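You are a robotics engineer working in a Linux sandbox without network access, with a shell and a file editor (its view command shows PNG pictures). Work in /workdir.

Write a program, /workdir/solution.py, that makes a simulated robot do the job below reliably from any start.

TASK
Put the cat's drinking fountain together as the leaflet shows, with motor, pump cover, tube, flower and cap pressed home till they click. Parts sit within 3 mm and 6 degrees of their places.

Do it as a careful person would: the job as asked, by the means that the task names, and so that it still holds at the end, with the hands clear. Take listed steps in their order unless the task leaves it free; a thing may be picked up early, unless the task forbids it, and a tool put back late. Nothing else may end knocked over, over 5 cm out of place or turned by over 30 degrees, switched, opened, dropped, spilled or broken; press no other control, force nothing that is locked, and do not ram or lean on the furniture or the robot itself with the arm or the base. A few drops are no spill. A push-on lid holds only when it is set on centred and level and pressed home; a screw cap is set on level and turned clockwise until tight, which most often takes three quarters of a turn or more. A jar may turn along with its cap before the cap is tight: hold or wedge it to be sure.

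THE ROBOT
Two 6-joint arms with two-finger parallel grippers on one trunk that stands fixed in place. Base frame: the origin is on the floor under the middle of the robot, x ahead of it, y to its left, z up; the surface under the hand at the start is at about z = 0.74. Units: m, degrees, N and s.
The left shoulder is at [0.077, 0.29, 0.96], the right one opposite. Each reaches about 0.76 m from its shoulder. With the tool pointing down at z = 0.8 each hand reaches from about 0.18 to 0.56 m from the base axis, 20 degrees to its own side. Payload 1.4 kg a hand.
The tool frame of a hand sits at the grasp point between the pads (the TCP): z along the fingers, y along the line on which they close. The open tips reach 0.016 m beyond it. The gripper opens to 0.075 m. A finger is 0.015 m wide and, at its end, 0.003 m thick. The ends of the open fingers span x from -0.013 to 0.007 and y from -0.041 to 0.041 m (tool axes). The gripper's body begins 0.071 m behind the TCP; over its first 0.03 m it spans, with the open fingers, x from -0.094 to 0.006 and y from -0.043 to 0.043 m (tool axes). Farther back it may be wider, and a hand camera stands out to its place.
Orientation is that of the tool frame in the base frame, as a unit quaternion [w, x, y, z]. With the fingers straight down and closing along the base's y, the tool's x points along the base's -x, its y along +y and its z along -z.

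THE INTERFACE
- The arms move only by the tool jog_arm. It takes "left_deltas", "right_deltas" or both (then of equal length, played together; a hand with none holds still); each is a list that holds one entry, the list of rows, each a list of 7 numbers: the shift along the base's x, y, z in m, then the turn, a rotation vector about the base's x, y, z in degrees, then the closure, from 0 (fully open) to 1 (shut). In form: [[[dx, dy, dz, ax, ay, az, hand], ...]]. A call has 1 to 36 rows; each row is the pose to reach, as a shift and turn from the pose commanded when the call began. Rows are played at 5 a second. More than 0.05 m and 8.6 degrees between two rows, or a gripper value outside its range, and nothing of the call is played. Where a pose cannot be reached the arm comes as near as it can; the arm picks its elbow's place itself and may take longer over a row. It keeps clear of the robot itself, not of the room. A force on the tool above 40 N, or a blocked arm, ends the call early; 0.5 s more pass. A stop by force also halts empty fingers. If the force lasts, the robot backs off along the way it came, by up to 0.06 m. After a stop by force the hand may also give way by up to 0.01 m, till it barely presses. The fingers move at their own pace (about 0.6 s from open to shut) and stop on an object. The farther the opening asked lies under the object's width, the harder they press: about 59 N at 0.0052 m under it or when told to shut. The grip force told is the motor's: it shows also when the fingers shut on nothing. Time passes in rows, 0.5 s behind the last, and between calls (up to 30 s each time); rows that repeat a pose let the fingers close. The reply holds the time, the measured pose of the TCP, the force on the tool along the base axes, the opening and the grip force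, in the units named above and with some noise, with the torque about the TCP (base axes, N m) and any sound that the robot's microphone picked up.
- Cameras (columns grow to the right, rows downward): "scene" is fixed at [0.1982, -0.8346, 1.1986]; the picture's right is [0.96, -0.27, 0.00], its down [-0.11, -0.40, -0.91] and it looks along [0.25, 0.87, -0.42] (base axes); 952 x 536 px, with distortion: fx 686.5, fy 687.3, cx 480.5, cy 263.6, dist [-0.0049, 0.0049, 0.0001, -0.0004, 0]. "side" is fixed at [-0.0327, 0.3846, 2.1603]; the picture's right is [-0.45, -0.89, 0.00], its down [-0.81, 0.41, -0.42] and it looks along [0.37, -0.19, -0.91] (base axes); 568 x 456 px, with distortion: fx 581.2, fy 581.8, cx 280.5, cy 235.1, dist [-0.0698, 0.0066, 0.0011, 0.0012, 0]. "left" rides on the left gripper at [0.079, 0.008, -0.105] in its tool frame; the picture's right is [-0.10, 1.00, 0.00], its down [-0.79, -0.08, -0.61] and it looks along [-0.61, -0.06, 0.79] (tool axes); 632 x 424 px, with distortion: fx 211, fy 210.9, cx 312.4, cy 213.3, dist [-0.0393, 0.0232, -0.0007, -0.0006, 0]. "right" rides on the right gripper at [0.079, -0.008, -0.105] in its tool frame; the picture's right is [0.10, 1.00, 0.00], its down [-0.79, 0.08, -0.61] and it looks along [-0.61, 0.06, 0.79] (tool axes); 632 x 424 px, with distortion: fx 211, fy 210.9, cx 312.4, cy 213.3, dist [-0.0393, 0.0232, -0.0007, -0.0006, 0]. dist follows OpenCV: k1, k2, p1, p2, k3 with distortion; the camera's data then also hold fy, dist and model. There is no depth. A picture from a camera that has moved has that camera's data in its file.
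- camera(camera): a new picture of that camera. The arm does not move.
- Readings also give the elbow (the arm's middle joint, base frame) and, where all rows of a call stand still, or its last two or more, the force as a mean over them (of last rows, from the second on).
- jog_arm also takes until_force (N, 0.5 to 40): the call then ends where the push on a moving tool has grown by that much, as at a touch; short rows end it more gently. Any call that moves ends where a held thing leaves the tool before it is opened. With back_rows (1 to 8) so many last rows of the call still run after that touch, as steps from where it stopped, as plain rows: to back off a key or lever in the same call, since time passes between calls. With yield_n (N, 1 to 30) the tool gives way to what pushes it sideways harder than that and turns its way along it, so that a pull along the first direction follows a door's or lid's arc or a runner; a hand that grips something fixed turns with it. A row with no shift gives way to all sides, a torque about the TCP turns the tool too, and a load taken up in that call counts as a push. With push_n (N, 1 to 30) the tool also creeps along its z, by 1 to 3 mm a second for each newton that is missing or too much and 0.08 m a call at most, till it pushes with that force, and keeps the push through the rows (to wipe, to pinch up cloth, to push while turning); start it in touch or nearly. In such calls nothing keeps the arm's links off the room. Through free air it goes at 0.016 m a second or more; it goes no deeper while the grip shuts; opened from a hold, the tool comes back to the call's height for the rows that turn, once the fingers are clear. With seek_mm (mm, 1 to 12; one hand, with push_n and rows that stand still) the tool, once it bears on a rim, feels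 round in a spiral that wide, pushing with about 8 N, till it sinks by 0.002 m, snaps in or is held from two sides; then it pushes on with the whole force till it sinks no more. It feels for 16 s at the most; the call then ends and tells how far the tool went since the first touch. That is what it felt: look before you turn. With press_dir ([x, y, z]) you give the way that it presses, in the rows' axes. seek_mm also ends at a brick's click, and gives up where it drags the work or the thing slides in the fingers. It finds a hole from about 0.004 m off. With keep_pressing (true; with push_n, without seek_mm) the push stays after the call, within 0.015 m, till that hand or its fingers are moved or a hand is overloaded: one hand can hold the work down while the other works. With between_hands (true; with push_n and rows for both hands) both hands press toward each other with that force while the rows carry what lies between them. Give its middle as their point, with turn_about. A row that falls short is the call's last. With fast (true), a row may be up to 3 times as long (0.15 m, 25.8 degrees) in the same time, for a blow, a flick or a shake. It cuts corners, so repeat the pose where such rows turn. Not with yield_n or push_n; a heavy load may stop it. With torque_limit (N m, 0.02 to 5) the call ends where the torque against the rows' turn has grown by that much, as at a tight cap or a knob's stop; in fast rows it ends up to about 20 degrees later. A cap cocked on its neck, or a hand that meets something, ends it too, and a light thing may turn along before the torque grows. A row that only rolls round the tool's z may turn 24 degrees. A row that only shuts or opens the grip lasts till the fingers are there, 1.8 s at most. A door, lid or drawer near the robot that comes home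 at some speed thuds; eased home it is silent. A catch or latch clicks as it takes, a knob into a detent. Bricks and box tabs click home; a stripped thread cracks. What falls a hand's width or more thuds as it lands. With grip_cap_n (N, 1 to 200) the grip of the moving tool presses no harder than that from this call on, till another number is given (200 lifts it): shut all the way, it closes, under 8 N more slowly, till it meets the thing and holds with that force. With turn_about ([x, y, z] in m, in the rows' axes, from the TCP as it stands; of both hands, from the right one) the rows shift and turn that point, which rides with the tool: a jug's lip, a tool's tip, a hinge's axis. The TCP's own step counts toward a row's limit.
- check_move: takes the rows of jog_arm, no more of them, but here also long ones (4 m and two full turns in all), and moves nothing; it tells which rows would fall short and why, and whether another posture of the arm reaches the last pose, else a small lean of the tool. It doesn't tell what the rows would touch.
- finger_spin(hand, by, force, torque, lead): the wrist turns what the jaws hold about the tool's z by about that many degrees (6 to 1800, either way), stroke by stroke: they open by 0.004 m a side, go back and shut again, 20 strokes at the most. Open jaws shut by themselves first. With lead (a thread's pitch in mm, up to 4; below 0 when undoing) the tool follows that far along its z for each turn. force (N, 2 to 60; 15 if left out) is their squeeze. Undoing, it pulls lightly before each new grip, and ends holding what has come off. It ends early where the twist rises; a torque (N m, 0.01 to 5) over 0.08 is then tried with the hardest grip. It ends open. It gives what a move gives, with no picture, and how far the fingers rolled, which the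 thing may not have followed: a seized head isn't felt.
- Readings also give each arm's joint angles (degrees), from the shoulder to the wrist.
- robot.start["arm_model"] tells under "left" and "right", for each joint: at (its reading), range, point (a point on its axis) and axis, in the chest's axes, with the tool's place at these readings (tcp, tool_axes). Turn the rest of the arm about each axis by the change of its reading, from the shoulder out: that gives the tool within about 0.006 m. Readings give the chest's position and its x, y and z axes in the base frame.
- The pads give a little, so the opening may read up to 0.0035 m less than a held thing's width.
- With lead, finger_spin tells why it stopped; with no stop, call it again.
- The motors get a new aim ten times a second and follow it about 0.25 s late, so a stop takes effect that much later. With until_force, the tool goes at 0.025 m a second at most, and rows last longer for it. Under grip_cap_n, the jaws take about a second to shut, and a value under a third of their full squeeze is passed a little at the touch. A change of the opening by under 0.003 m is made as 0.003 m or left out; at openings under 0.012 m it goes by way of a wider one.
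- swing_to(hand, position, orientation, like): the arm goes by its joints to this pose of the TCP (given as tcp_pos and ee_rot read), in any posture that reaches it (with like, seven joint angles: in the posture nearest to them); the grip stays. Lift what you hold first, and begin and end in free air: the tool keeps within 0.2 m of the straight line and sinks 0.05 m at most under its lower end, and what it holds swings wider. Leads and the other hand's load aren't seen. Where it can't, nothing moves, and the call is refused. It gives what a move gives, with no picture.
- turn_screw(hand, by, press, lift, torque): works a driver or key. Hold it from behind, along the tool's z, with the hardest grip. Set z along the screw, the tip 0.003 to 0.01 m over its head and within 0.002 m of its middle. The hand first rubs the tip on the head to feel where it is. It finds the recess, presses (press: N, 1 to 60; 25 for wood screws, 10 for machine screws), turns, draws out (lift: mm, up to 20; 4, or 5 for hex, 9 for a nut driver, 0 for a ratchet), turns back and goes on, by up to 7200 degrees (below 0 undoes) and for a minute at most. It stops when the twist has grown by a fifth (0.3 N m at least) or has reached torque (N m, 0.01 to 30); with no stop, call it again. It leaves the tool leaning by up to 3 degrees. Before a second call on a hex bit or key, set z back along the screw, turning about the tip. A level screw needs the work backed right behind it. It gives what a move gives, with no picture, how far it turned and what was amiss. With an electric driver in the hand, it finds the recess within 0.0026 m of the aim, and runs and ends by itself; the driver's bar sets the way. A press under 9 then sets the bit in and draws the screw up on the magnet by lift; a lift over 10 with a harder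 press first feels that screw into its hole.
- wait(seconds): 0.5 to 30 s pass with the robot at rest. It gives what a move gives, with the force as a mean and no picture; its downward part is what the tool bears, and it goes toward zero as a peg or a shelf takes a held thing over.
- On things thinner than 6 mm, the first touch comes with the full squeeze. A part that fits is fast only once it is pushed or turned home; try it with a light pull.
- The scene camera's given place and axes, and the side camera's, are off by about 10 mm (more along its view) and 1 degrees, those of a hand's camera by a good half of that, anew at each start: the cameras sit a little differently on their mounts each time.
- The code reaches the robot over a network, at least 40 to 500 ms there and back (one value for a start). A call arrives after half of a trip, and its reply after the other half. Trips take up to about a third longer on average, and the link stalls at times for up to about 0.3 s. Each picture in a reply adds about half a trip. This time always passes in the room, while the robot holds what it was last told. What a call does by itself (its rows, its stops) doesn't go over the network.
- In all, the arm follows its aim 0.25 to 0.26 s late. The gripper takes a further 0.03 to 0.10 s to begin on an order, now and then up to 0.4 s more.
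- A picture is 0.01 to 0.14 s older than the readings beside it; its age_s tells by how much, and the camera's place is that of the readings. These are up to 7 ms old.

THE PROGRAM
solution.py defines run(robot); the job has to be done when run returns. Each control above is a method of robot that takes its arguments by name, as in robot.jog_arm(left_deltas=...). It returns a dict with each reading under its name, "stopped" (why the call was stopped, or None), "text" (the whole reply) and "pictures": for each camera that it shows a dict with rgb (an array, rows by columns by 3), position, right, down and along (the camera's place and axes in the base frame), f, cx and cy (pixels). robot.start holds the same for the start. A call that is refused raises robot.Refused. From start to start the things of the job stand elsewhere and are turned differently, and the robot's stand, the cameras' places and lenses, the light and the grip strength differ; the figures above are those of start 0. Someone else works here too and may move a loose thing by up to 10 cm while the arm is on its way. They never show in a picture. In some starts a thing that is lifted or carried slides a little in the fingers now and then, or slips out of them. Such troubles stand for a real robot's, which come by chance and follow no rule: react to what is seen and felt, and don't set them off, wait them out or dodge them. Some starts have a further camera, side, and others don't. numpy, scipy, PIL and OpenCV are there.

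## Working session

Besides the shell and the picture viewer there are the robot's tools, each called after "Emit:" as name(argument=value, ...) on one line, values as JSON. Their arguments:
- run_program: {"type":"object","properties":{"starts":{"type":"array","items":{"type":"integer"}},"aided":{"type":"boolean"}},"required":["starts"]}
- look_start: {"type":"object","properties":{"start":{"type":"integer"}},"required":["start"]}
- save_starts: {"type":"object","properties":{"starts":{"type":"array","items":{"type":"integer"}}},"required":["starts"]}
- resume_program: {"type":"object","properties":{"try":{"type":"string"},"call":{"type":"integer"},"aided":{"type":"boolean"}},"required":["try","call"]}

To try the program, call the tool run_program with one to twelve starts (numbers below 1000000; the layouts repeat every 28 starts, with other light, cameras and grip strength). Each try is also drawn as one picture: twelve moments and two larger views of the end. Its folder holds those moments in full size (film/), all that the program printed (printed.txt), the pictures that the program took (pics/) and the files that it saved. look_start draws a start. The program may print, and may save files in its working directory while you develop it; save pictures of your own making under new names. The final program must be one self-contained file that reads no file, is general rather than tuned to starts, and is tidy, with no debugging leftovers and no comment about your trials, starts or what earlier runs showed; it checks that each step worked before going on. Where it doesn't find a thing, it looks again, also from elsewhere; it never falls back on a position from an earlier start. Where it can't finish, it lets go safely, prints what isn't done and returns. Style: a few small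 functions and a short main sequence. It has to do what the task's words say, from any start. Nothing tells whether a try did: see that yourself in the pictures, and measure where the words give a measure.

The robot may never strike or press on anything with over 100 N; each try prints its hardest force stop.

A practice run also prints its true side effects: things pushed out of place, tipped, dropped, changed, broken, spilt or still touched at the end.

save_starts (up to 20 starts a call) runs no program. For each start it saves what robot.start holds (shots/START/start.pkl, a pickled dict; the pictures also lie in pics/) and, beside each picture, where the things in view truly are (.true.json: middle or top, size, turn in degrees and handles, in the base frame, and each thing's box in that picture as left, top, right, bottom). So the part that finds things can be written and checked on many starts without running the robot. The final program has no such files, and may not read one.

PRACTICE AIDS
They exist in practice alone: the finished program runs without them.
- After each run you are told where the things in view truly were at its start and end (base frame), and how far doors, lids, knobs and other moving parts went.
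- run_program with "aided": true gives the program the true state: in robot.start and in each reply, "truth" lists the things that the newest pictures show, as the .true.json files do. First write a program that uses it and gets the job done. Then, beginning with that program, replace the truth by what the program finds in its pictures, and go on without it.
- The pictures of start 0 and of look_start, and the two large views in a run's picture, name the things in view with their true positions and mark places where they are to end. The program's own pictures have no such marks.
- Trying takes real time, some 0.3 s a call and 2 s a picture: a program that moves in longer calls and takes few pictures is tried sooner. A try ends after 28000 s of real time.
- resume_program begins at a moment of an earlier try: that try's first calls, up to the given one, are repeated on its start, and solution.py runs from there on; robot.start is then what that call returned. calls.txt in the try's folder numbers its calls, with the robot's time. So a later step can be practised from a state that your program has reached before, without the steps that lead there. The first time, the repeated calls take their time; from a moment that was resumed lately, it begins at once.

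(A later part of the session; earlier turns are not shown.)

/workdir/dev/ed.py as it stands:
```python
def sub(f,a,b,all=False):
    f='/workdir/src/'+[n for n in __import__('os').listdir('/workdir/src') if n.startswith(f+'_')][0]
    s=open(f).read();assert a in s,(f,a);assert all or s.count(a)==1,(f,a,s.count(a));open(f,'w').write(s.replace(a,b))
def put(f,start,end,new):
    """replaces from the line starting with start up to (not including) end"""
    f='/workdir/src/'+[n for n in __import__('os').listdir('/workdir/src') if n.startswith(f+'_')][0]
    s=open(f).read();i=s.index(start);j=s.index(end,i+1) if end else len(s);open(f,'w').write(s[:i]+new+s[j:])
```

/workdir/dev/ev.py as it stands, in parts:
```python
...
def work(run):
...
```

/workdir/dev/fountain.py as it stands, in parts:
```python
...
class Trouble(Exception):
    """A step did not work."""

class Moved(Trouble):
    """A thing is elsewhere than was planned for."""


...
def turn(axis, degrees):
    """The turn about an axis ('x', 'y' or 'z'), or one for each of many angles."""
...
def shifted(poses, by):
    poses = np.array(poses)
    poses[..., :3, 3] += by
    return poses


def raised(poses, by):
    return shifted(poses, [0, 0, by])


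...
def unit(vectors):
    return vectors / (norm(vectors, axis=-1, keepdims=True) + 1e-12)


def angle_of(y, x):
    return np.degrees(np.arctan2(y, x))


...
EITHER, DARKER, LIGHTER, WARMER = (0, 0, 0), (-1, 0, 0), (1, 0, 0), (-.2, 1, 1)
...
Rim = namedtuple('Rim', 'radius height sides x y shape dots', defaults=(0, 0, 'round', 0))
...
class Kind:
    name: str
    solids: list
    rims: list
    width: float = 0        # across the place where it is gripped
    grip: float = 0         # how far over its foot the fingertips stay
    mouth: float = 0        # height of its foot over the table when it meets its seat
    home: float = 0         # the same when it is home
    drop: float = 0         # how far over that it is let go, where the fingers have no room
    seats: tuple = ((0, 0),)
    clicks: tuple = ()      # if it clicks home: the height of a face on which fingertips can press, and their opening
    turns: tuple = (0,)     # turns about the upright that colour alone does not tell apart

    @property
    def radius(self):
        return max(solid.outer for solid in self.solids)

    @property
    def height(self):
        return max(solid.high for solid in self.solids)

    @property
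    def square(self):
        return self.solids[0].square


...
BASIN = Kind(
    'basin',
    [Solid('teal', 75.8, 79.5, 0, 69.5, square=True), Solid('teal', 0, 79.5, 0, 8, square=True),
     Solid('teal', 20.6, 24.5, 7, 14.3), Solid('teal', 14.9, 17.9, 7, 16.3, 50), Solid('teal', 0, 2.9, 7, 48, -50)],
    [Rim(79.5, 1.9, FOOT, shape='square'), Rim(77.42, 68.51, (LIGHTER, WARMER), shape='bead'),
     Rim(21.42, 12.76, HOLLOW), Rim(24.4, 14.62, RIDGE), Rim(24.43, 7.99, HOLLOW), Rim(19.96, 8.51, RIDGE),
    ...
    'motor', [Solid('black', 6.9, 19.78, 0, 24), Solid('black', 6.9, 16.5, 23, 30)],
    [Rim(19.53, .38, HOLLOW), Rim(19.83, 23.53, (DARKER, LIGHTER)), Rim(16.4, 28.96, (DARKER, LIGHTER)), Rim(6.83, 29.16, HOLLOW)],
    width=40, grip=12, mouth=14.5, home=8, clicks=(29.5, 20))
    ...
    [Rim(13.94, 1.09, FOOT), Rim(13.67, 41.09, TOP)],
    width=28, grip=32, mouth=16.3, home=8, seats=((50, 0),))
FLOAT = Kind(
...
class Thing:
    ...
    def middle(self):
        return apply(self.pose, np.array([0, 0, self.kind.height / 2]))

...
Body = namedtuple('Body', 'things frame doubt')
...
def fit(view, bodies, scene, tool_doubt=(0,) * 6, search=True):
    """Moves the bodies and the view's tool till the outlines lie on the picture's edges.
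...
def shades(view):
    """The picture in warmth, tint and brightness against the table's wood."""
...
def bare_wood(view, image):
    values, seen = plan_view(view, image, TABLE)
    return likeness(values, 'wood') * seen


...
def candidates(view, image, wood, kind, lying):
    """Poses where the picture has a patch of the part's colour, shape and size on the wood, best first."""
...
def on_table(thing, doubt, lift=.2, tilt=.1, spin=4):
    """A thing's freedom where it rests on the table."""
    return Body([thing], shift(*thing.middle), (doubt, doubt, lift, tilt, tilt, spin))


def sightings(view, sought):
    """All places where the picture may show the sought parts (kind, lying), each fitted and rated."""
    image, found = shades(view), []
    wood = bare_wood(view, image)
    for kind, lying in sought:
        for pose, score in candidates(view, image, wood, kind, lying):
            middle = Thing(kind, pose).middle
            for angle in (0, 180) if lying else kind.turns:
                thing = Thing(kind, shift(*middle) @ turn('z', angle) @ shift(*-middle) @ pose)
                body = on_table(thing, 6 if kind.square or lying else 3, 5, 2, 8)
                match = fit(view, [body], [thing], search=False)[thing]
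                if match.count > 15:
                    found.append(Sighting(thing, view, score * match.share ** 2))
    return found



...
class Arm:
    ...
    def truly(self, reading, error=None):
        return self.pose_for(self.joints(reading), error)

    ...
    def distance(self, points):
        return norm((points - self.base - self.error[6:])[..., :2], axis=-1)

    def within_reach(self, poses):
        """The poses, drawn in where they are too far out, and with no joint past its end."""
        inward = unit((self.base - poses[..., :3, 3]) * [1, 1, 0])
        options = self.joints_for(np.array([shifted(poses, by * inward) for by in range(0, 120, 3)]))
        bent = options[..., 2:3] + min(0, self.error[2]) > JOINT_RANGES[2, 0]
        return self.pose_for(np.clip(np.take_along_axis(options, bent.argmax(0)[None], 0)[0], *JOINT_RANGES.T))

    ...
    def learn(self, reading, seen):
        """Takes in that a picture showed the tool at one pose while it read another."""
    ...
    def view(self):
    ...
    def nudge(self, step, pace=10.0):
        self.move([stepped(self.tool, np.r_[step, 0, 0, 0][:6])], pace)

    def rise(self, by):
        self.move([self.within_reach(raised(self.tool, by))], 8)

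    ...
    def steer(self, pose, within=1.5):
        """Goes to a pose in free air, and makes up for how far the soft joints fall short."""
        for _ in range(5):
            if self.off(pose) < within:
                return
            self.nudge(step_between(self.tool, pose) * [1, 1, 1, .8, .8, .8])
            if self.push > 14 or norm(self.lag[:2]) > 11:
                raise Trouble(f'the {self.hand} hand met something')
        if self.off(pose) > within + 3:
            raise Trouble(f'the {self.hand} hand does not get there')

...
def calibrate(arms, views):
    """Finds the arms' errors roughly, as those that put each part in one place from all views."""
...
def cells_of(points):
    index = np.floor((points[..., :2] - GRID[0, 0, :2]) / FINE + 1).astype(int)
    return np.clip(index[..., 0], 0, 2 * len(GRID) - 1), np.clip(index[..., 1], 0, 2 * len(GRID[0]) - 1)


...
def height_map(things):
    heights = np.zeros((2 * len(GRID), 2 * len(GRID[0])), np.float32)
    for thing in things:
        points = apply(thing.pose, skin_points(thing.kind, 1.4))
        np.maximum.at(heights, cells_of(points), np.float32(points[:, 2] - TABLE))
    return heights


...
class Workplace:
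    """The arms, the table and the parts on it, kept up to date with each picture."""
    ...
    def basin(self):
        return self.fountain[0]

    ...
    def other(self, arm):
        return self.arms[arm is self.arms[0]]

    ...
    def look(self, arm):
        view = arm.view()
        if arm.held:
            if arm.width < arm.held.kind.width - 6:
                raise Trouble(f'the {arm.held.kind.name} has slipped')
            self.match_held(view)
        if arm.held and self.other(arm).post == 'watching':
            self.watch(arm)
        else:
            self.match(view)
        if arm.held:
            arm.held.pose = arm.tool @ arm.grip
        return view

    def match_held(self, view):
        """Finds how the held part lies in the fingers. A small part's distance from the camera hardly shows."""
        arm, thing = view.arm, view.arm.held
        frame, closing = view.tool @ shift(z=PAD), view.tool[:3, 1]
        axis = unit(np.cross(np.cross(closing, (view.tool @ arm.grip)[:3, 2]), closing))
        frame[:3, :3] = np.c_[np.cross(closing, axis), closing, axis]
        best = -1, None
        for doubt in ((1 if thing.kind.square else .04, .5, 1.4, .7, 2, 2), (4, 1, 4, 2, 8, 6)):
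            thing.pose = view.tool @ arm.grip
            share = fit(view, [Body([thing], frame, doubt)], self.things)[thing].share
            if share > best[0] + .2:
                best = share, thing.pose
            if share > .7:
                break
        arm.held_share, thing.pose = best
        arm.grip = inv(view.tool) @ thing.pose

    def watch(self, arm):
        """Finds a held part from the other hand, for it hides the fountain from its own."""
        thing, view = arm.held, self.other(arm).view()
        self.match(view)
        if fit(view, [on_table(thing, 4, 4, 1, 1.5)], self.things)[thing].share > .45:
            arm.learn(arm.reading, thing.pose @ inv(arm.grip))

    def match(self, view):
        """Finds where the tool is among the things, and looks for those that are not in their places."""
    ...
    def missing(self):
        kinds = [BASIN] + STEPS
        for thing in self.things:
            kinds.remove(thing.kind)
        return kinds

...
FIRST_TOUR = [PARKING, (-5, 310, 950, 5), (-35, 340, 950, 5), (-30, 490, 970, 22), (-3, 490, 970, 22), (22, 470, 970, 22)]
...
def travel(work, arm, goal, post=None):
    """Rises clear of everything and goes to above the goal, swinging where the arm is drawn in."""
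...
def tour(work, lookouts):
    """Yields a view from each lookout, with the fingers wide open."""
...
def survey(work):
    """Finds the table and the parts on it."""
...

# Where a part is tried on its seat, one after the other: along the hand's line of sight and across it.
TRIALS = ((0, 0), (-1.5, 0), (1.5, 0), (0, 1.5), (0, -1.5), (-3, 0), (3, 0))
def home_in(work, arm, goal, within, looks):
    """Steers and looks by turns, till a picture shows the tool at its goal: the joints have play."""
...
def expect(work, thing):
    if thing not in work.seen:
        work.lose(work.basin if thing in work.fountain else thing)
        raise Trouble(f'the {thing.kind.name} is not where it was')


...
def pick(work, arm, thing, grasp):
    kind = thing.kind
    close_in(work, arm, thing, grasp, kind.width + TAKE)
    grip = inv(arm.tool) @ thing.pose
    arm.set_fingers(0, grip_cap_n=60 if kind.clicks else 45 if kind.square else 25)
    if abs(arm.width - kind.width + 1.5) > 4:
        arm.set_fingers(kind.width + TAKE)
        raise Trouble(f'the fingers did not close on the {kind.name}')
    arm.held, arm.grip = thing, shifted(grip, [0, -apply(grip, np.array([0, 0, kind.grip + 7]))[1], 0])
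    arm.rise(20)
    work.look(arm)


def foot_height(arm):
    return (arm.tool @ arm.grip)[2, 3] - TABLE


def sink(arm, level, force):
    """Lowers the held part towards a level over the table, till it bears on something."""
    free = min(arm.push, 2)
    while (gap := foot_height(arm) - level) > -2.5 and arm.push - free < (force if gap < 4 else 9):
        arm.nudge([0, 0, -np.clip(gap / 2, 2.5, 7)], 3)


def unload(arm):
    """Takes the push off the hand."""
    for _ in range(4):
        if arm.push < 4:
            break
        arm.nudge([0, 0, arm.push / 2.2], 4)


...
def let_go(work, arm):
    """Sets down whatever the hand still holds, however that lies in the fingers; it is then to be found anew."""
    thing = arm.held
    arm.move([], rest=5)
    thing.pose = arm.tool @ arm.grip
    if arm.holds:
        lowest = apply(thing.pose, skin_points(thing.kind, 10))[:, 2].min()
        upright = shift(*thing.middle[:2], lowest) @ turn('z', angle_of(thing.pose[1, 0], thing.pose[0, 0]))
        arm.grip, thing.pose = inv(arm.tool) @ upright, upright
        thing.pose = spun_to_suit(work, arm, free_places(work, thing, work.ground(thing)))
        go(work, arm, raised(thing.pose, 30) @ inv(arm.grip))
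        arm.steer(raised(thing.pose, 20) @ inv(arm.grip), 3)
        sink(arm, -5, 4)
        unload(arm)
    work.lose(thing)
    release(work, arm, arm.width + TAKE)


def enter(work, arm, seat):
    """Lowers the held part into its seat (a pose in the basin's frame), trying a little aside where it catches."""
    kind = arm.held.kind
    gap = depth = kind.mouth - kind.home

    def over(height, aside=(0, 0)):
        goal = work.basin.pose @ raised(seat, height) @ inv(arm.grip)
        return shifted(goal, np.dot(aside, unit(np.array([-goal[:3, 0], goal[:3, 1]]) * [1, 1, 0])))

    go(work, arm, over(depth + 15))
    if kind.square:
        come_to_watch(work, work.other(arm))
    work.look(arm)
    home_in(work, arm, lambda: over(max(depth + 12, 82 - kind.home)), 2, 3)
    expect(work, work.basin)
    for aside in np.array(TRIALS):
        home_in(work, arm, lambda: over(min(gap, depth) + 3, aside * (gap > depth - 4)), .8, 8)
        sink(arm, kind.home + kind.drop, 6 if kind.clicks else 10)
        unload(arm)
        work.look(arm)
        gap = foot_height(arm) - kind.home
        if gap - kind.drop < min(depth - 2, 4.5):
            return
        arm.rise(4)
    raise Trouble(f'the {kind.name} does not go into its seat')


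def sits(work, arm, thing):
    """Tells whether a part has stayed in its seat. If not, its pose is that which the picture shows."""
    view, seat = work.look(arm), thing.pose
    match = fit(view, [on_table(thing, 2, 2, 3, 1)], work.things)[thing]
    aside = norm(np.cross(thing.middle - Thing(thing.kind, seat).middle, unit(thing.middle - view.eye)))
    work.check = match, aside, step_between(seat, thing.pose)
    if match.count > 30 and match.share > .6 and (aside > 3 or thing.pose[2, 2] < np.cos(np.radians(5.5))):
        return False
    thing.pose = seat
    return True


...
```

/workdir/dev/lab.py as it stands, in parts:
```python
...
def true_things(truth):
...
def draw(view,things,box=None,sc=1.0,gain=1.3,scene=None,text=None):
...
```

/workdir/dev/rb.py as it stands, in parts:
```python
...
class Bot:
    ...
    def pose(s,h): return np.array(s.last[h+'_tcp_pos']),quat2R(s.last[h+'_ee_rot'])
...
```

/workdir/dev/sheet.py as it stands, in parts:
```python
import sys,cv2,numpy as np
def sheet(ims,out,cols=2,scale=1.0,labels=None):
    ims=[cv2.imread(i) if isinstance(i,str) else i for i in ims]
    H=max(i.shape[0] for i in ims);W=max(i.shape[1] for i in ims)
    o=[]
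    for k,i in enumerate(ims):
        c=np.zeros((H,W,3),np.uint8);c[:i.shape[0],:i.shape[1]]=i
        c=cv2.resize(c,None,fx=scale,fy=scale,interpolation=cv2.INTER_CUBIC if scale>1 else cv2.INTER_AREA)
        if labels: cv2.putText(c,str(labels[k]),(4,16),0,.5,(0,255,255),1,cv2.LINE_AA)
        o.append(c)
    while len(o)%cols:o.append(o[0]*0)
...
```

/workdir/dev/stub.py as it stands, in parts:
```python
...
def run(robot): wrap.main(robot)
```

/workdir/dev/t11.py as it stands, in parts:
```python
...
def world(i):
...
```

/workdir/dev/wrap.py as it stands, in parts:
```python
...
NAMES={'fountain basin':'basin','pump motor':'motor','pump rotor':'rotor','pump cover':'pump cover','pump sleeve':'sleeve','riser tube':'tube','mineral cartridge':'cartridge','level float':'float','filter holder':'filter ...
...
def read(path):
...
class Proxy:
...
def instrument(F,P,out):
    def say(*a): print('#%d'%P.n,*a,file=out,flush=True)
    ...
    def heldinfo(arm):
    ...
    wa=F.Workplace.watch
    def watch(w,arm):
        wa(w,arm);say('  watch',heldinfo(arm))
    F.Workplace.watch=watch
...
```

View /workdir/v/a.png

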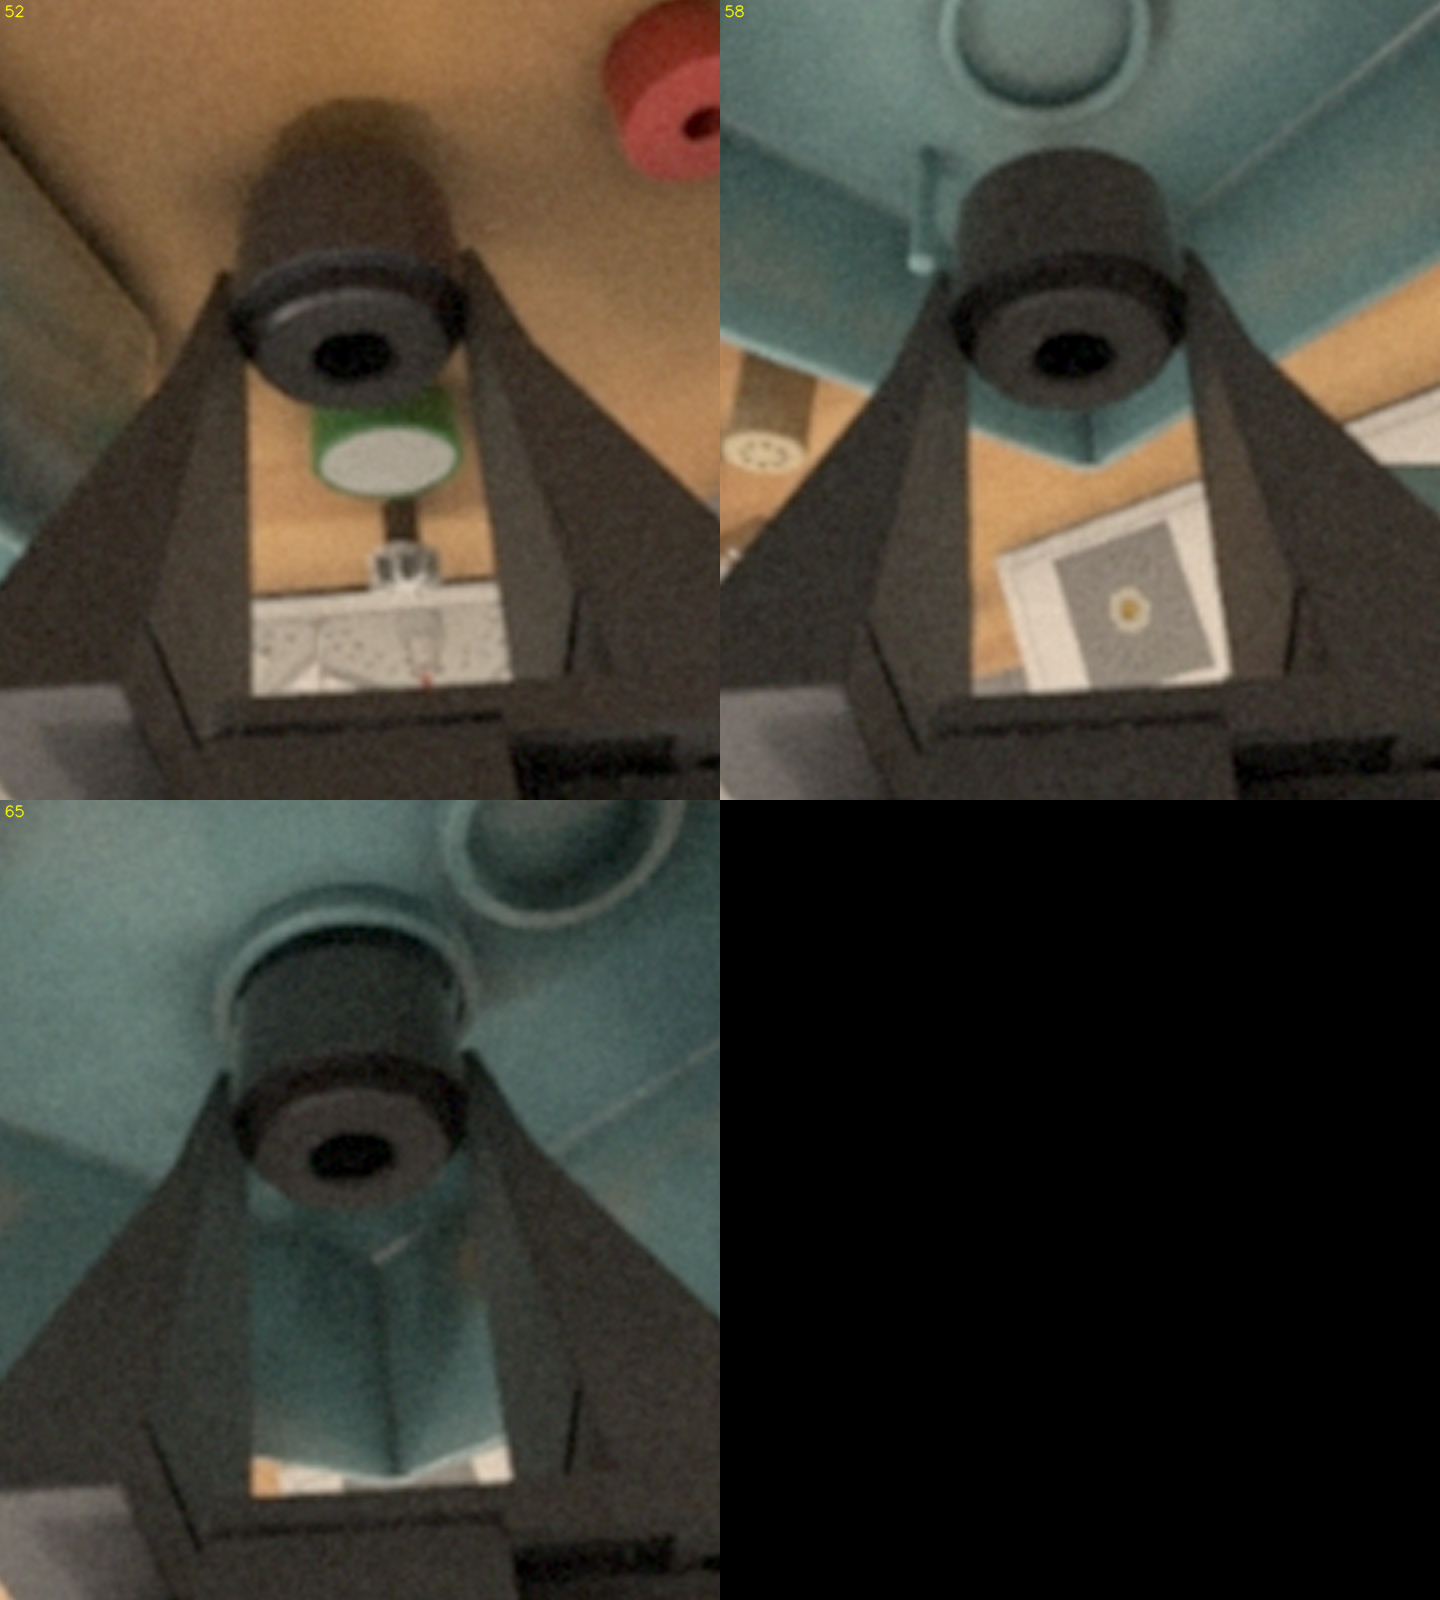

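```bash
cd /workdir/dev; python - <<'E'
from ed import *
put('h',"        best = -1, None\n","    def watch",'''        ahead, thing.pose = 1 if thing.kind.square else .04, view.tool @ arm.grip
        share = fit(view, [Body([thing], frame, (ahead, .5, 1.4, .7, 2, 2))], self.things)[thing].share
        if share < .55:
            slid = Thing(thing.kind, view.tool @ arm.grip)
            if fit(view, [Body([slid], frame, (ahead, .5, 4, 1, 8, 4))], [slid])[slid].share > max(share + .2, .6):
                thing.pose = slid.pose
        arm.held_share = share
        arm.grip = inv(view.tool) @ thing.pose

''')
sub('b',"Rim(19.83, 23.53, (DARKER, LIGHTER))","Rim(19.83, 23.53, (EITHER, LIGHTER))")
E
cat > sv.py <<'E'
# replays the survey of a run with the current code
from lab import *
import wrap
def surveyed(run):
    P=wrap.Proxy(None,'/workdir/runs/%s/log.pkl'%run,None,None);w=Workplace(P)
    views=list(tour(w,product(w.arms,FIRST_TOUR)));calibrate(w.arms,views)
    for v in views:v.tool=v.arm.truly(v.reading)
    return P,w,views
if __name__=='__main__':
    P,w,views=surveyed(sys.argv[1]);kind=[k for k in NAMES.values() if k.name.startswith(sys.argv[2])][0]
    print([(u['centre'],u['yaw']) for u in P.start['truth'] if NAMES.get(u['name']) is kind]);ims=[]
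    for i,v in enumerate(views):
        im=shades(v);c=candidates(v,im,bare_wood(v,im),kind,False);S=sightings(v,[(kind,False)])
        print(i,[(p[:2,3].round(),round(s,2)) for p,s in c],[(s.thing.middle.round(),round(angle_of(s.thing.pose[1,0],s.thing.pose[0,0])),round(s.quality,2)) for s in S])
        ims.append(draw(v,[max(S,key=lambda s:s.quality).thing] if S else [],sc=.8,text=str(i)))
    sheet(ims,'../v/a.png',3)
E
python sv.py 019_start1 basin | sed 's/array//g;s/np.float..//g'
```

```text
[([0.591, -0.098, 0.775], -86.0)]
0 [] []
1 [] []
2 [] []
3 [(([ 608., -108.]), (0.38))] [(([ 609., -108.,  770.]), 17, (0.02)), (([ 607., -108.,  771.]), 107, (0.03)), (([ 608., -107.,  771.]), -162, (0.02)), (([ 607., -108.,  772.]), -73, (0.02))]
4 [(([628., -88.]), (0.4)), (([628., -92.]), (0.4))] [(([627., -87., 777.]), 21, (0.04)), (([632., -88., 775.]), 112, (0.04)), (([632., -86., 776.]), -161, (0.04)), (([626., -87., 776.]), -72, (0.04)), (([627., -89., 776.]), 22, (0.05)), (([630., -88., 776.]), 114, (0.05)), (([627., -88., 777.]), -158, (0.03)), (([626., -90., 776.]), -69, (0.04))]
5 [] []
6 [(([ 556., -112.]), (0.31)), (([ 556., -108.]), (0.31))] [(([ 554., -111.,  776.]), -4, (0.01)), (([ 555., -111.,  776.]), 88, (0.01)), (([ 552., -111.,  778.]), 178, (0.01)), (([ 553., -111.,  777.]), -94, (0.01)), (([ 555., -105.,  776.]), 0, (0.01)), (([ 555., -105.,  777.]), 92, (0.02)), (([ 555., -105.,  777.]), -179, (0.02)), (([ 555., -105.,  777.]), -90, (0.02))]
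7 [] []
8 [(([ 608., -200.]), (0.31)), (([ 608., -148.]), (0.31))] [(([ 607., -199.,  777.]), 0, (0.01)), (([ 607., -200.,  777.]), 89, (0.01)), (([ 607., -198.,  777.]), -179, (0.02)), (([ 609., -198.,  776.]), -89, (0.02)), (([ 605., -148.,  776.]), 0, (0.01)), (([ 605., -147.,  775.]), 93, (0.02)), (([ 605., -147.,  775.]), -179, (0.02)), (([ 605., -148.,  775.]), -88, (0.02))]
9 [(([604., -96.]), (0.38))] [(([602., -96., 778.]), 5, (0.04)), (([602., -96., 777.]), 95, (0.03)), (([602., -96., 777.]), -175, (0.05)), (([601., -96., 777.]), -85, (0.05))]
10 [(([596., -88.]), (0.9))] [(([597., -88., 771.]), 0, (0.04)), (([598., -88., 771.]), 89, (0.06)), (([598., -89., 771.]), 180, (0.06)), (([597., -88., 770.]), -90, (0.07))]
11 [] []
```

View /workdir/v/a.png

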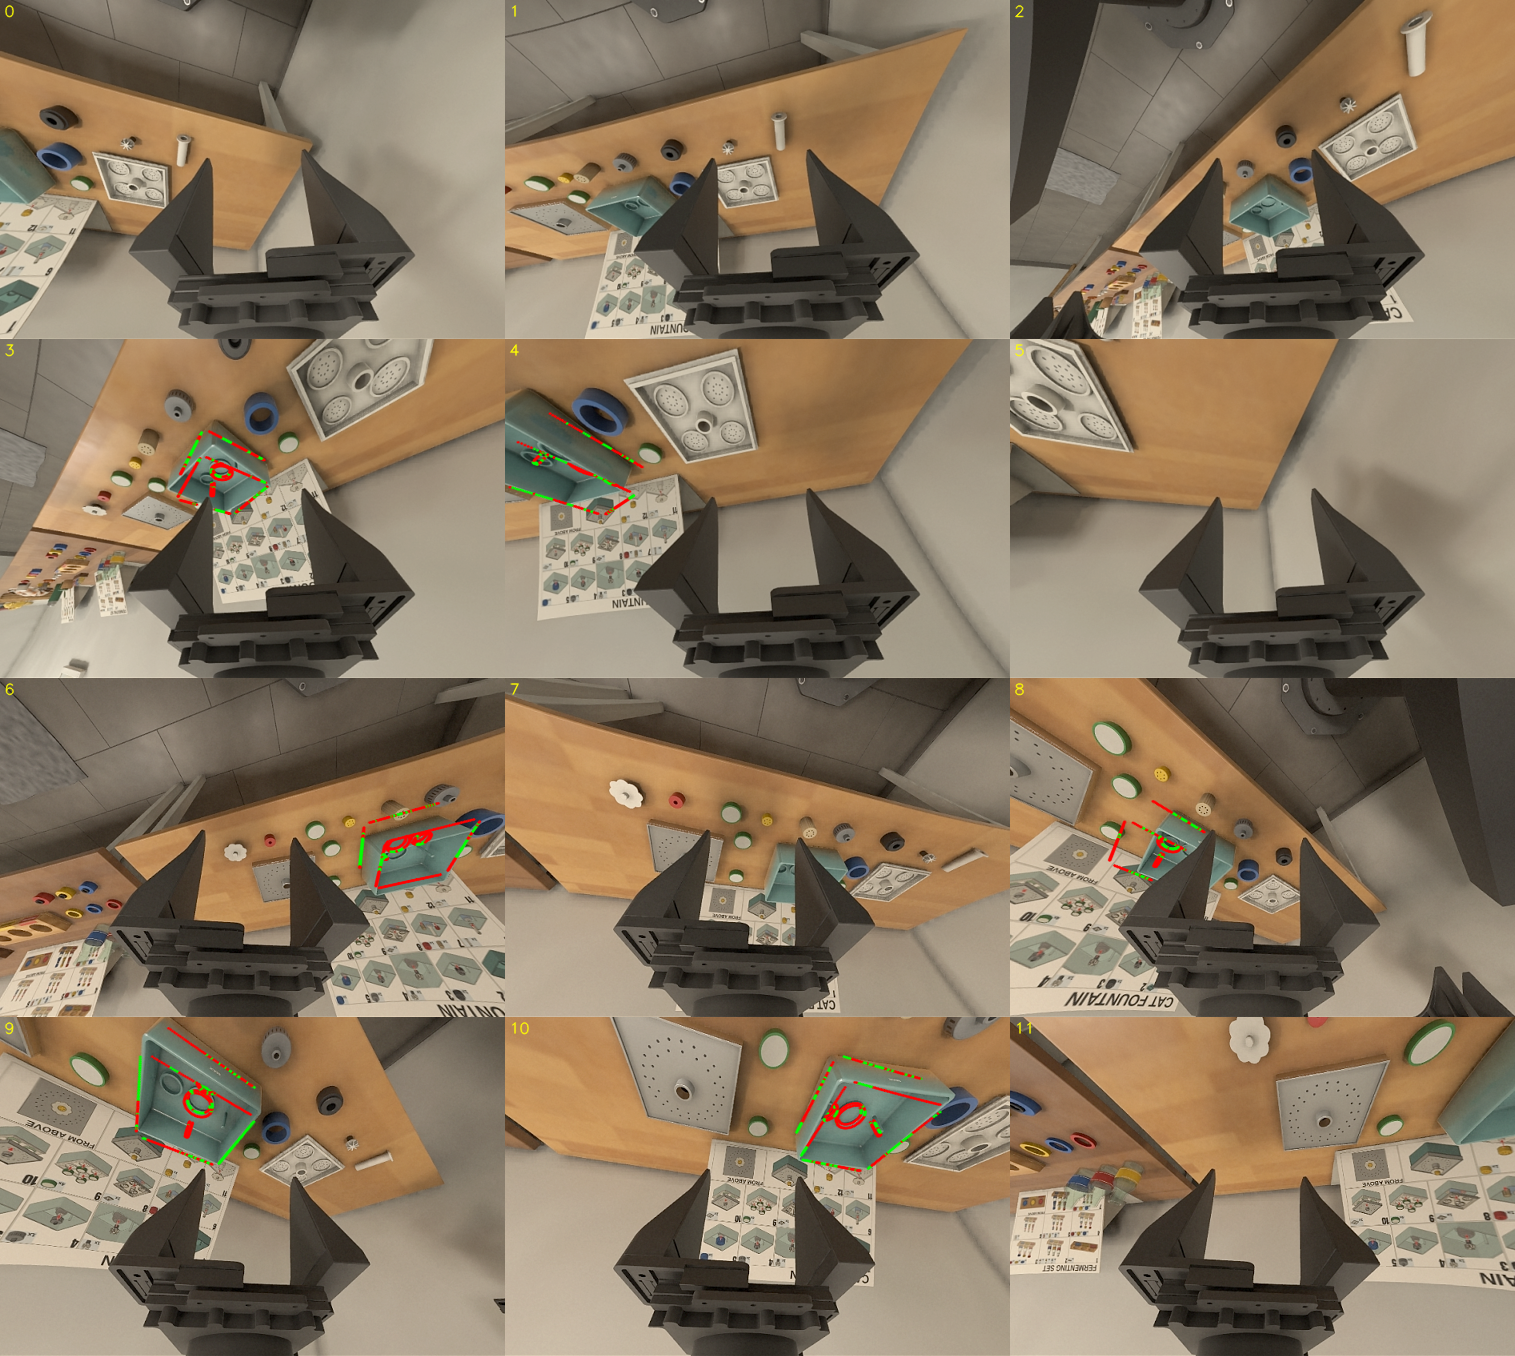

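```bash
cd /workdir/dev; cat > svb.py <<'E'
# survey benchmark over logged runs
from lab import *
import wrap,time
from multiprocessing import Pool
class Rb:
    def camera(s,camera):return s.o
def load(run):
    r=Rb();it=wrap.read('/workdir/runs/%s/log.pkl'%run);r.start=last=next(it)[2];w=Workplace(r);views=[];truth={}
    for u in r.start['truth']:truth[u['name'],tuple(np.round(u['centre'],2))]=u
    for name,kw,o in it:
        if 'left_tcp_pos' in o:last=o
        if name=='camera' and kw['camera'] in('left','right'):
            a=w.arms[kw['camera']=='right'];a.reply=last;r.o=o;views.append(a.view())
            for u in o.get('truth',[]):truth[u['name'],tuple(np.round(u['centre'],2))]=u
            if len(views)==12:break
    return w,views,true_things(truth.values())
def job(run):
    t0=time.time();w,views,T=load(run);F.tour=lambda *a:views;survey(w);bad=[];b=None
    for t in w.things:
        u=min([u for u in T if u.kind is t.kind],key=lambda u:norm(u.middle-t.middle));d=norm(u.middle-t.middle)
        dy=(angle_of(t.pose[1,0],t.pose[0,0])-angle_of(u.pose[1,0],u.pose[0,0])+180)%360-180
        if t.kind is BASIN:b=dy
        if d>7:bad.append('%s %.0f'%(t.kind.name,d))
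    S=[s for v in views for s in sightings(v,[(BASIN,False)])];u=[u for u in T if u.kind is BASIN][0]
    q=[sum(max([s.quality for s in S if s.view is v and norm(s.thing.middle-u.middle)<14 and s.thing.pose[:3,0]@(u.pose@turn('z',a))[:3,0]>.9]+[0])**2 for v in views) for a in(0,90,180,270)]
    return '%s missing %s bad %s yaw %s q %s %.0fs'%(run,[k.name for k in w.missing()],bad,b and round(b,1),np.round(np.array(q)*100),time.time()-t0)
if __name__=='__main__':
    runs=sys.argv[1:] or [os.path.basename(d) for d in sorted(glob.glob('../runs/01[19]_*')+glob.glob('../runs/015*')+glob.glob('../runs/02*'))]
    for l in Pool(2).imap(job,runs):print(l,flush=True)
E
python - <<'E'
from ed import *
sub('d',"""                body = on_table(thing, 6 if kind.square or lying else 3, 5, 2, 8)
                match = fit(view, [body], [thing], search=False)[thing]
""","""                for _ in range(2 * kind.square):
                    fit(view, [on_table(thing, 8, 1.4, 1, 8)], [thing])
                match = fit(view, [on_table(thing, 6 if lying else 3, 5, 2, 8)], [thing], search=False)[thing]
""")
E
time python svb.py 2>&1 | tail -30
```

```text
multiprocessing.pool.RemoteTraceback: 
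"""
Traceback (most recent call last):
  File "/workdir/dev/svb.py", line 18, in job
    t0=time.time();w,views,T=load(run);F.tour=lambda *a:views;survey(w);bad=[];b=None
                             ~~~~^^^^^
  File "/workdir/dev/svb.py", line 8, in load
    r=Rb();it=wrap.read('/workdir/runs/%s/log.pkl'%run);r.start=last=next(it)[2];w=Workplace(r);views=[];truth={}
                                                                     ~~~~^^^^
  File "/workdir/dev/wrap.py", line 10, in read
    with open(path,'rb') as f:
         ~~~~^^^^^^^^^^^
FileNotFoundError: [Errno 2] No such file or directory: '/workdir/runs/011_start0/log.pkl'
"""

The above exception was the direct cause of the following exception:

Traceback (most recent call last):
  File "/workdir/dev/svb.py", line 29, in <module>
    for l in Pool(2).imap(job,runs):print(l,flush=True)
             ~~~~~~~~~~~~^^^^^^^^^^
FileNotFoundError: [Errno 2] No such file or directory: '/workdir/runs/011_start0/log.pkl'
real	0m0.450s
user	0m0.397s
sys	0m0.063s
```

```bash
cd /workdir/dev; ls ../runs/011_start0 | head; sed -n 1,25p t9.py | cut -c1-220; df -h /workdir | tail -1; du -sh ../runs
```

```text
calls.txt
film
film.png
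pics
printed.txt
solution.py
from lab import *
ims=[]
for i,ns in((2,(0,3,8)),(10,(2,3,4))):
    C=pickle.load(open(f'cam{i}.pkl','rb'));S=shots(f's{i}');things=true_things(max((s.truth for s in S),key=len))
    S=[s for h in('left','right') for s in [s for s in S if s.hand==h][1:]]
    for n in ns:
        s,c=S[n],C[n];v=View(s.pic,c[1],c[2],s.w);im=shades(v)
        ims.append(draw(v,[t for t in things if t.kind in(BASIN,HOLDER)],scene=things)[:300]);ims.append((255*np.dstack([likeness(im,k) for k in('teal','pale','wood')])).astype(np.uint8)[:300])
        print([(g.thing.kind.name,round(g.quality,2)) for g in sightings(v,[(BASIN,False),(HOLDER,False)])])
sheet(ims[:6:2]+ims[1:6:2]+ims[6::2]+ims[7::2],'../v/a.png',3)
/dev/vda        252G  7.2G   74G   9% /
3.7G	../runs
```

```bash
cd /workdir/dev; python - <<'E'
s=open('svb.py').read()
s=s.replace("r=Rb();it=wrap.read('/workdir/runs/%s/log.pkl'%run);r.start=last=next(it)[2]","r=Rb();it=wrap.read('/workdir/runs/%s/log.pkl'%run) if run[0]!='s' else old(run);r.start=last=next(it)[2]")
s=s.replace("def load(run):","""def old(run):
    L=pickle.load(open(run+'.pkl','rb'));seen={}
    yield 'start',{},L[0]['o']
    for e in L[1:]:
        c=[c for c in e['o']['pictures'] if c in('left','right')]
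        if e['name']=='camera' and c:
            seen[c[0]]=seen.get(c[0],0)+1
            yield 'camera',dict(camera=c[0]),e['o']
        else:yield e['name'],{},e['o']
def load(run):""")
s=s.replace("sorted(glob.glob('../runs/01[19]_*')+glob.glob('../runs/015*')+glob.glob('../runs/02*'))]","sorted(glob.glob('../runs/019_*')+glob.glob('../runs/015*')+glob.glob('../runs/02*'))]+['s%d'%i for i in(1,3,4,6,8,10,11)]")
open('svb.py','w').write(s)
E
time python svb.py 2>&1 | tail -30
```

```text
015_start0 missing [] bad [] yaw 0.2 q [139.  58.  57.  75.] 29s
015_start12 missing [] bad ['cartridge 10'] yaw 0.0 q [76. 24. 38. 29.] 26s
015_start17 missing [] bad [] yaw -0.2 q [93. 29. 37. 37.] 26s
015_start19 missing [] bad [] yaw -0.5 q [111.  49.  51.  52.] 27s
015_start2 missing [] bad [] yaw 0.9 q [56. 21. 23. 31.] 25s
015_start5 missing [] bad [] yaw 0.4 q [169.  54.  57.  65.] 25s
015_start7 missing [] bad [] yaw 0.0 q [114.  43.  39.  62.] 27s
015_start9 missing [] bad [] yaw 0.6 q [73. 30. 29. 41.] 23s
019_start1 missing [] bad [] yaw 0.4 q [68. 24. 26. 31.] 25s
019_start12 missing [] bad ['cartridge 10'] yaw -0.7 q [74. 23. 36. 27.] 24s
019_start4 missing [] bad [] yaw 0.7 q [83. 51. 38. 27.] 23s
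019_start5 missing [] bad [] yaw 0.5 q [178.  62.  63.  72.] 25s
s1 missing [] bad [] yaw 0.5 q [77. 34. 33. 43.] 26s
s3 missing [] bad [] yaw 0.2 q [59. 26. 22. 34.] 25s
s4 missing [] bad [] yaw 0.5 q [65. 42. 37. 28.] 28s
s6 missing [] bad [] yaw 0.1 q [86. 31. 37. 40.] 29s
s8 missing [] bad [] yaw 1.0 q [139.  50.  59.  66.] 28s
s10 missing [] bad [] yaw 0.3 q [55. 24. 29. 36.] 27s
s11 missing [] bad [] yaw -0.4 q [88. 31. 33. 44.] 26s
real	4m18.636s
user	8m6.115s
sys	0m1.242s
```

```bash
cd /workdir/dev; python - <<'E'
from ed import *
sub('a','''class Moved(Trouble):''','''class Blocked(Trouble):
    """A hand has met something on its way."""


class Moved(Trouble):''')
sub('e',"raise Trouble(f'the {self.hand} hand met something')","raise Blocked(f'the {self.hand} hand met something')")
sub('b',"    seats: tuple = ((0, 0),)\n","    seats: tuple = ((0, 0),)\n    tight: bool = False     # whether it takes a firm push\n")
sub('b',"home=8, seats=((50, 0),))","home=8, seats=((50, 0),), tight=True)")
sub('j',"60 if kind.clicks else","60 if kind.clicks or kind.tight else")
put('j','def sink','def unload','''def sink(arm, level, force):
    """Lowers the held part towards a level over the table, till it bears on something. The arm gives under a push."""
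    free = min(arm.push, 2)
    for _ in range(30):
        push = max(arm.push - free, 0)
        gap = foot_height(arm) + push / 5 - level
        if gap < -2.5 or push > (force if gap < 4 else max(force, 9)):
            break
        arm.nudge([0, 0, -np.clip(gap / 2, 2.5, 7)], 3)


''')
put('j','def enter','def sits','''def enter(work, arm, seat):
    """Lowers the held part into its seat (a pose in the basin's frame), trying a little aside where it catches."""
    kind = arm.held.kind
    depth = kind.mouth - kind.home

    def over(height):
        return work.basin.pose @ raised(seat, height) @ inv(arm.grip)

    (come_to_watch if kind.square else park)(work, work.other(arm))
    travel(work, arm, over(depth + 15))
    sight = unit((work.look(arm).eye - arm.held.middle) * [1, 1, 0])
    home_in(work, arm, lambda: over(max(depth + 12, 82 - kind.home)), 2, 3)
    expect(work, work.basin)
    gap = depth + 1
    for aside in np.dot(TRIALS, [sight, np.cross([0, 0, 1], sight)]):
        with suppress(Blocked):
            home_in(work, arm, lambda: shifted(over(gap + 3), aside * (gap > depth - 4)), .8, 8)
        sink(arm, kind.home + kind.drop, 28 if kind.tight else 6)
        unload(arm)
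        work.look(arm)
        gap = foot_height(arm) - kind.home
        if gap - kind.drop < min(depth - 2, 4.5):
            return
        arm.rise(4)
    raise Trouble(f'the {kind.name} does not go into its seat')


''')
sub('j',"along the hand's line of sight","along the camera's line of sight")
sub('h',"""            self.watch(arm)
""","""            view = self.watch(arm)
""")
sub('h',"""            arm.learn(arm.reading, thing.pose @ inv(arm.grip))
""","""            arm.learn(arm.reading, thing.pose @ inv(arm.grip))
        return view
""")
sub('j',"""        arm.steer(raised(thing.pose, 20) @ inv(arm.grip), 3)
""","""        goal = raised(thing.pose, 20) @ inv(arm.grip)
        work.match(arm.view())
        arm.steer(arm.within_reach(goal), 3)
""")
s=open('wrap.py').read();s=s.replace("wa(w,arm);say('  watch',heldinfo(arm))","v=wa(w,arm);say('  watch',heldinfo(arm));return v");open('wrap.py','w').write(s)
E
cat t11.py; time python t11.py 3 8 10 21
```

```text
from lab import *
import time
L=pickle.load(open('../layouts.pkl','rb')) if 0 else None
def world(i):
    import json
    st=pickle.load(open(f'../shots/{i}/start.pkl','rb'));w=Workplace(types.SimpleNamespace(start=st));seen={}
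    for f in glob.glob(f'../shots/{i}/pics/*.true.json'):
        for t in json.load(open(f))['things']: seen[t['name'],tuple(t.get('centre',()))]=t
    T=true_things(list(seen.values()));w.fountain=[t for t in T if t.kind is BASIN];w.loose=[t for t in T if t.kind is not BASIN]
    b=w.basin.middle;X,Y=np.meshgrid(np.arange(405*2//2*1+1)*2+119,np.arange(780)*2-781,indexing='ij');X=X[:len(w.table)];Y=Y[:len(w.table)]
    front=min(45*np.floor((b[0]-190-5)/45)+5,min(t.middle[0]-t.kind.radius for t in T)-8)
    w.table=(X>front)&(X<front+520)&(Y<b[1]+680)&~((abs(Y-b[1])<210)&(X>front+335));w.room=room_map(w.table)
    return w
def do(w,t,barred=None):
    o=''
    for _ in range(4):
        m=next_move(w,t,barred)
        if m is None: return o+'FAIL'
        o+='%s%.0f'%(m.arm.hand[0],angle_of(-m.grasp[2,0],-m.grasp[2,2]))
        if m.is_seat: t.pose=w.basin.pose@m.place;w.loose.remove(t);w.fountain.append(t);return o
        t.pose=m.place
        if barred is not None and t not in in_the_way(w,barred): return o
    return o+'LOOP'
if __name__=='__main__':
  for i in map(int,sys.argv[1:]):
    w=world(i);t0=time.time();by=basin_shift(w);o=[]
    if by.any():
        area=swept(w.basin,by)
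        for t in in_the_way(w,area): o.append('(%s %s)'%(t.kind.name[-4:],do(w,t,cv2.dilate(np.uint8(area),disc(14))>0)))
        try: a,g=wall_grasp(w,by)
        except Trouble: o.append('NOSLIDE')
        w.basin.pose=shifted(w.basin.pose,by)
    for k in STEPS:
        ts=[t for t in w.loose if t.kind is k]
        if ts:
            r=do(w,ts[0]);o.append(k.name[-4:]+':'+r)
            if 'FAIL' in r:w.loose.remove(ts[0])
    print(i,'%.0fs'%(time.time()-t0),by[:2],[round(norm((w.basin.middle-a.base)[:2])) for a in w.arms],' '.join(o),flush=True)
3 5s [-120.    0.] [483, 530] (lter l10) otor:l10 otor:l10 over:l10 eeve:l15 tube:FAIL idge:r15 loat:l5 lder:l20 lter:l10 lter:FAIL lter:r15 lter:l5 dish:r20 ower:r20 cap:r20
8 9s [0. 0.] [505, 557] otor:l15 otor:l15 over:l15 eeve:l40l15 tube:l100r-45l15 idge:r20l20 loat:r20 lder:l25 lter:r10 lter:r25 lter:FAIL lter:l10 dish:r30 ower:r25 cap:r25
10 7s [-110.   60.] [516, 578] (lter l20) (otor l10) otor:l15 otor:l15 over:l15 eeve:l40l15 tube:l105l-55l15 idge:r25 loat:l25 lder:FAIL lter:r15 lter:r45l10 lter:r25 lter:l20 dish:r40 ower:r30 cap:r30
21 7s [-120.  -80.] [616, 527] (idge r10) (lter r10) (lter l10) otor:l25r15 otor:l15r15 over:l35 eeve:l35 tube:l-55r20 idge:r20l35 loat:FAIL lder:l40 lter:r20 lter:r40r10 lter:l35 lter:r25 dish:r45r20 ower:r20 cap:r20
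real	0m29.354s
user	0m26.725s
sys	0m2.545s
```

```bash
cd /workdir/dev; cat > t14.py <<'E'
from t11 import *
ims=[]
for i in range(28):
    w=world(i);far=sorted([(round(min(a.distance(t.middle) for a in w.arms)),t.kind.name[-6:]) for t in w.things])[::-1]
    print(i,far[:3],end=' | ' if i%2==0 else '\n')
    if i in(3,8,10,21):
        im=np.dstack([np.uint8(w.table*60+height_map(w.things)*2.5+(height_map(w.things)>0)*40)]*3)
        for a in w.arms:
            for r in(600,680):cv2.circle(im,(int((a.base[1]+780)/2),int((a.base[0]-120)/2)),r//2,(0,200,0))
        for t in w.things:c=cells_of(t.middle);cv2.putText(im,t.kind.name[-5:],(int(c[1])-15,int(c[0])),0,.35,(0,0,255))
        ims.append(im[:,60:-60])
sheet(ims,'../v/a.png',2)
E
python t14.py | sed "s/[(',)]//g"
```

```text
0 [604 rotor 600 filter 534 holder] | 1 [626 filter 604 filter 568 basin]
2 [585 filter 578 holder 565 basin] | 3 [725 filter 615 tube 588 basin]
4 [630 dish 619 holder 611 rotor] | 5 [557 float 550 filter 535 basin]
6 [638 dish 607 filter 536 filter] | 7 [554 basin 545 holder 541 filter]
8 [641 filter 595 dish 588 holder] | 9 [645 dish 569 basin 551 filter]
10 [702 holder 642 filter 638 sleeve] | 11 [693 dish 615 filter 614  cover]
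12 [585 cap 504 float 476 filter] | 13 [572 filter 556 holder 533 dish]
14 [610 filter 557 holder 546 filter] | 15 [602 rotor 579 filter 556 basin]
16 [657 dish 597 basin 593 float] | 17 [524 holder 511 dish 508 basin]
18 [596 dish 518 filter 513 basin] | 19 [558 dish 542 holder 540 filter]
20 [621 holder 609 dish 577 basin] | 21 [671 dish 669 basin 635 sleeve]
22 [646 filter 589 rotor 566 tridge] | 23 [626 tridge 602 filter 577 holder]
24 [656 holder 628 filter 623 dish] | 25 [562 filter 559 basin 540 dish]
26 [647 filter 647 basin 614 filter] | 27 [538 holder 523 filter 516 dish]
```

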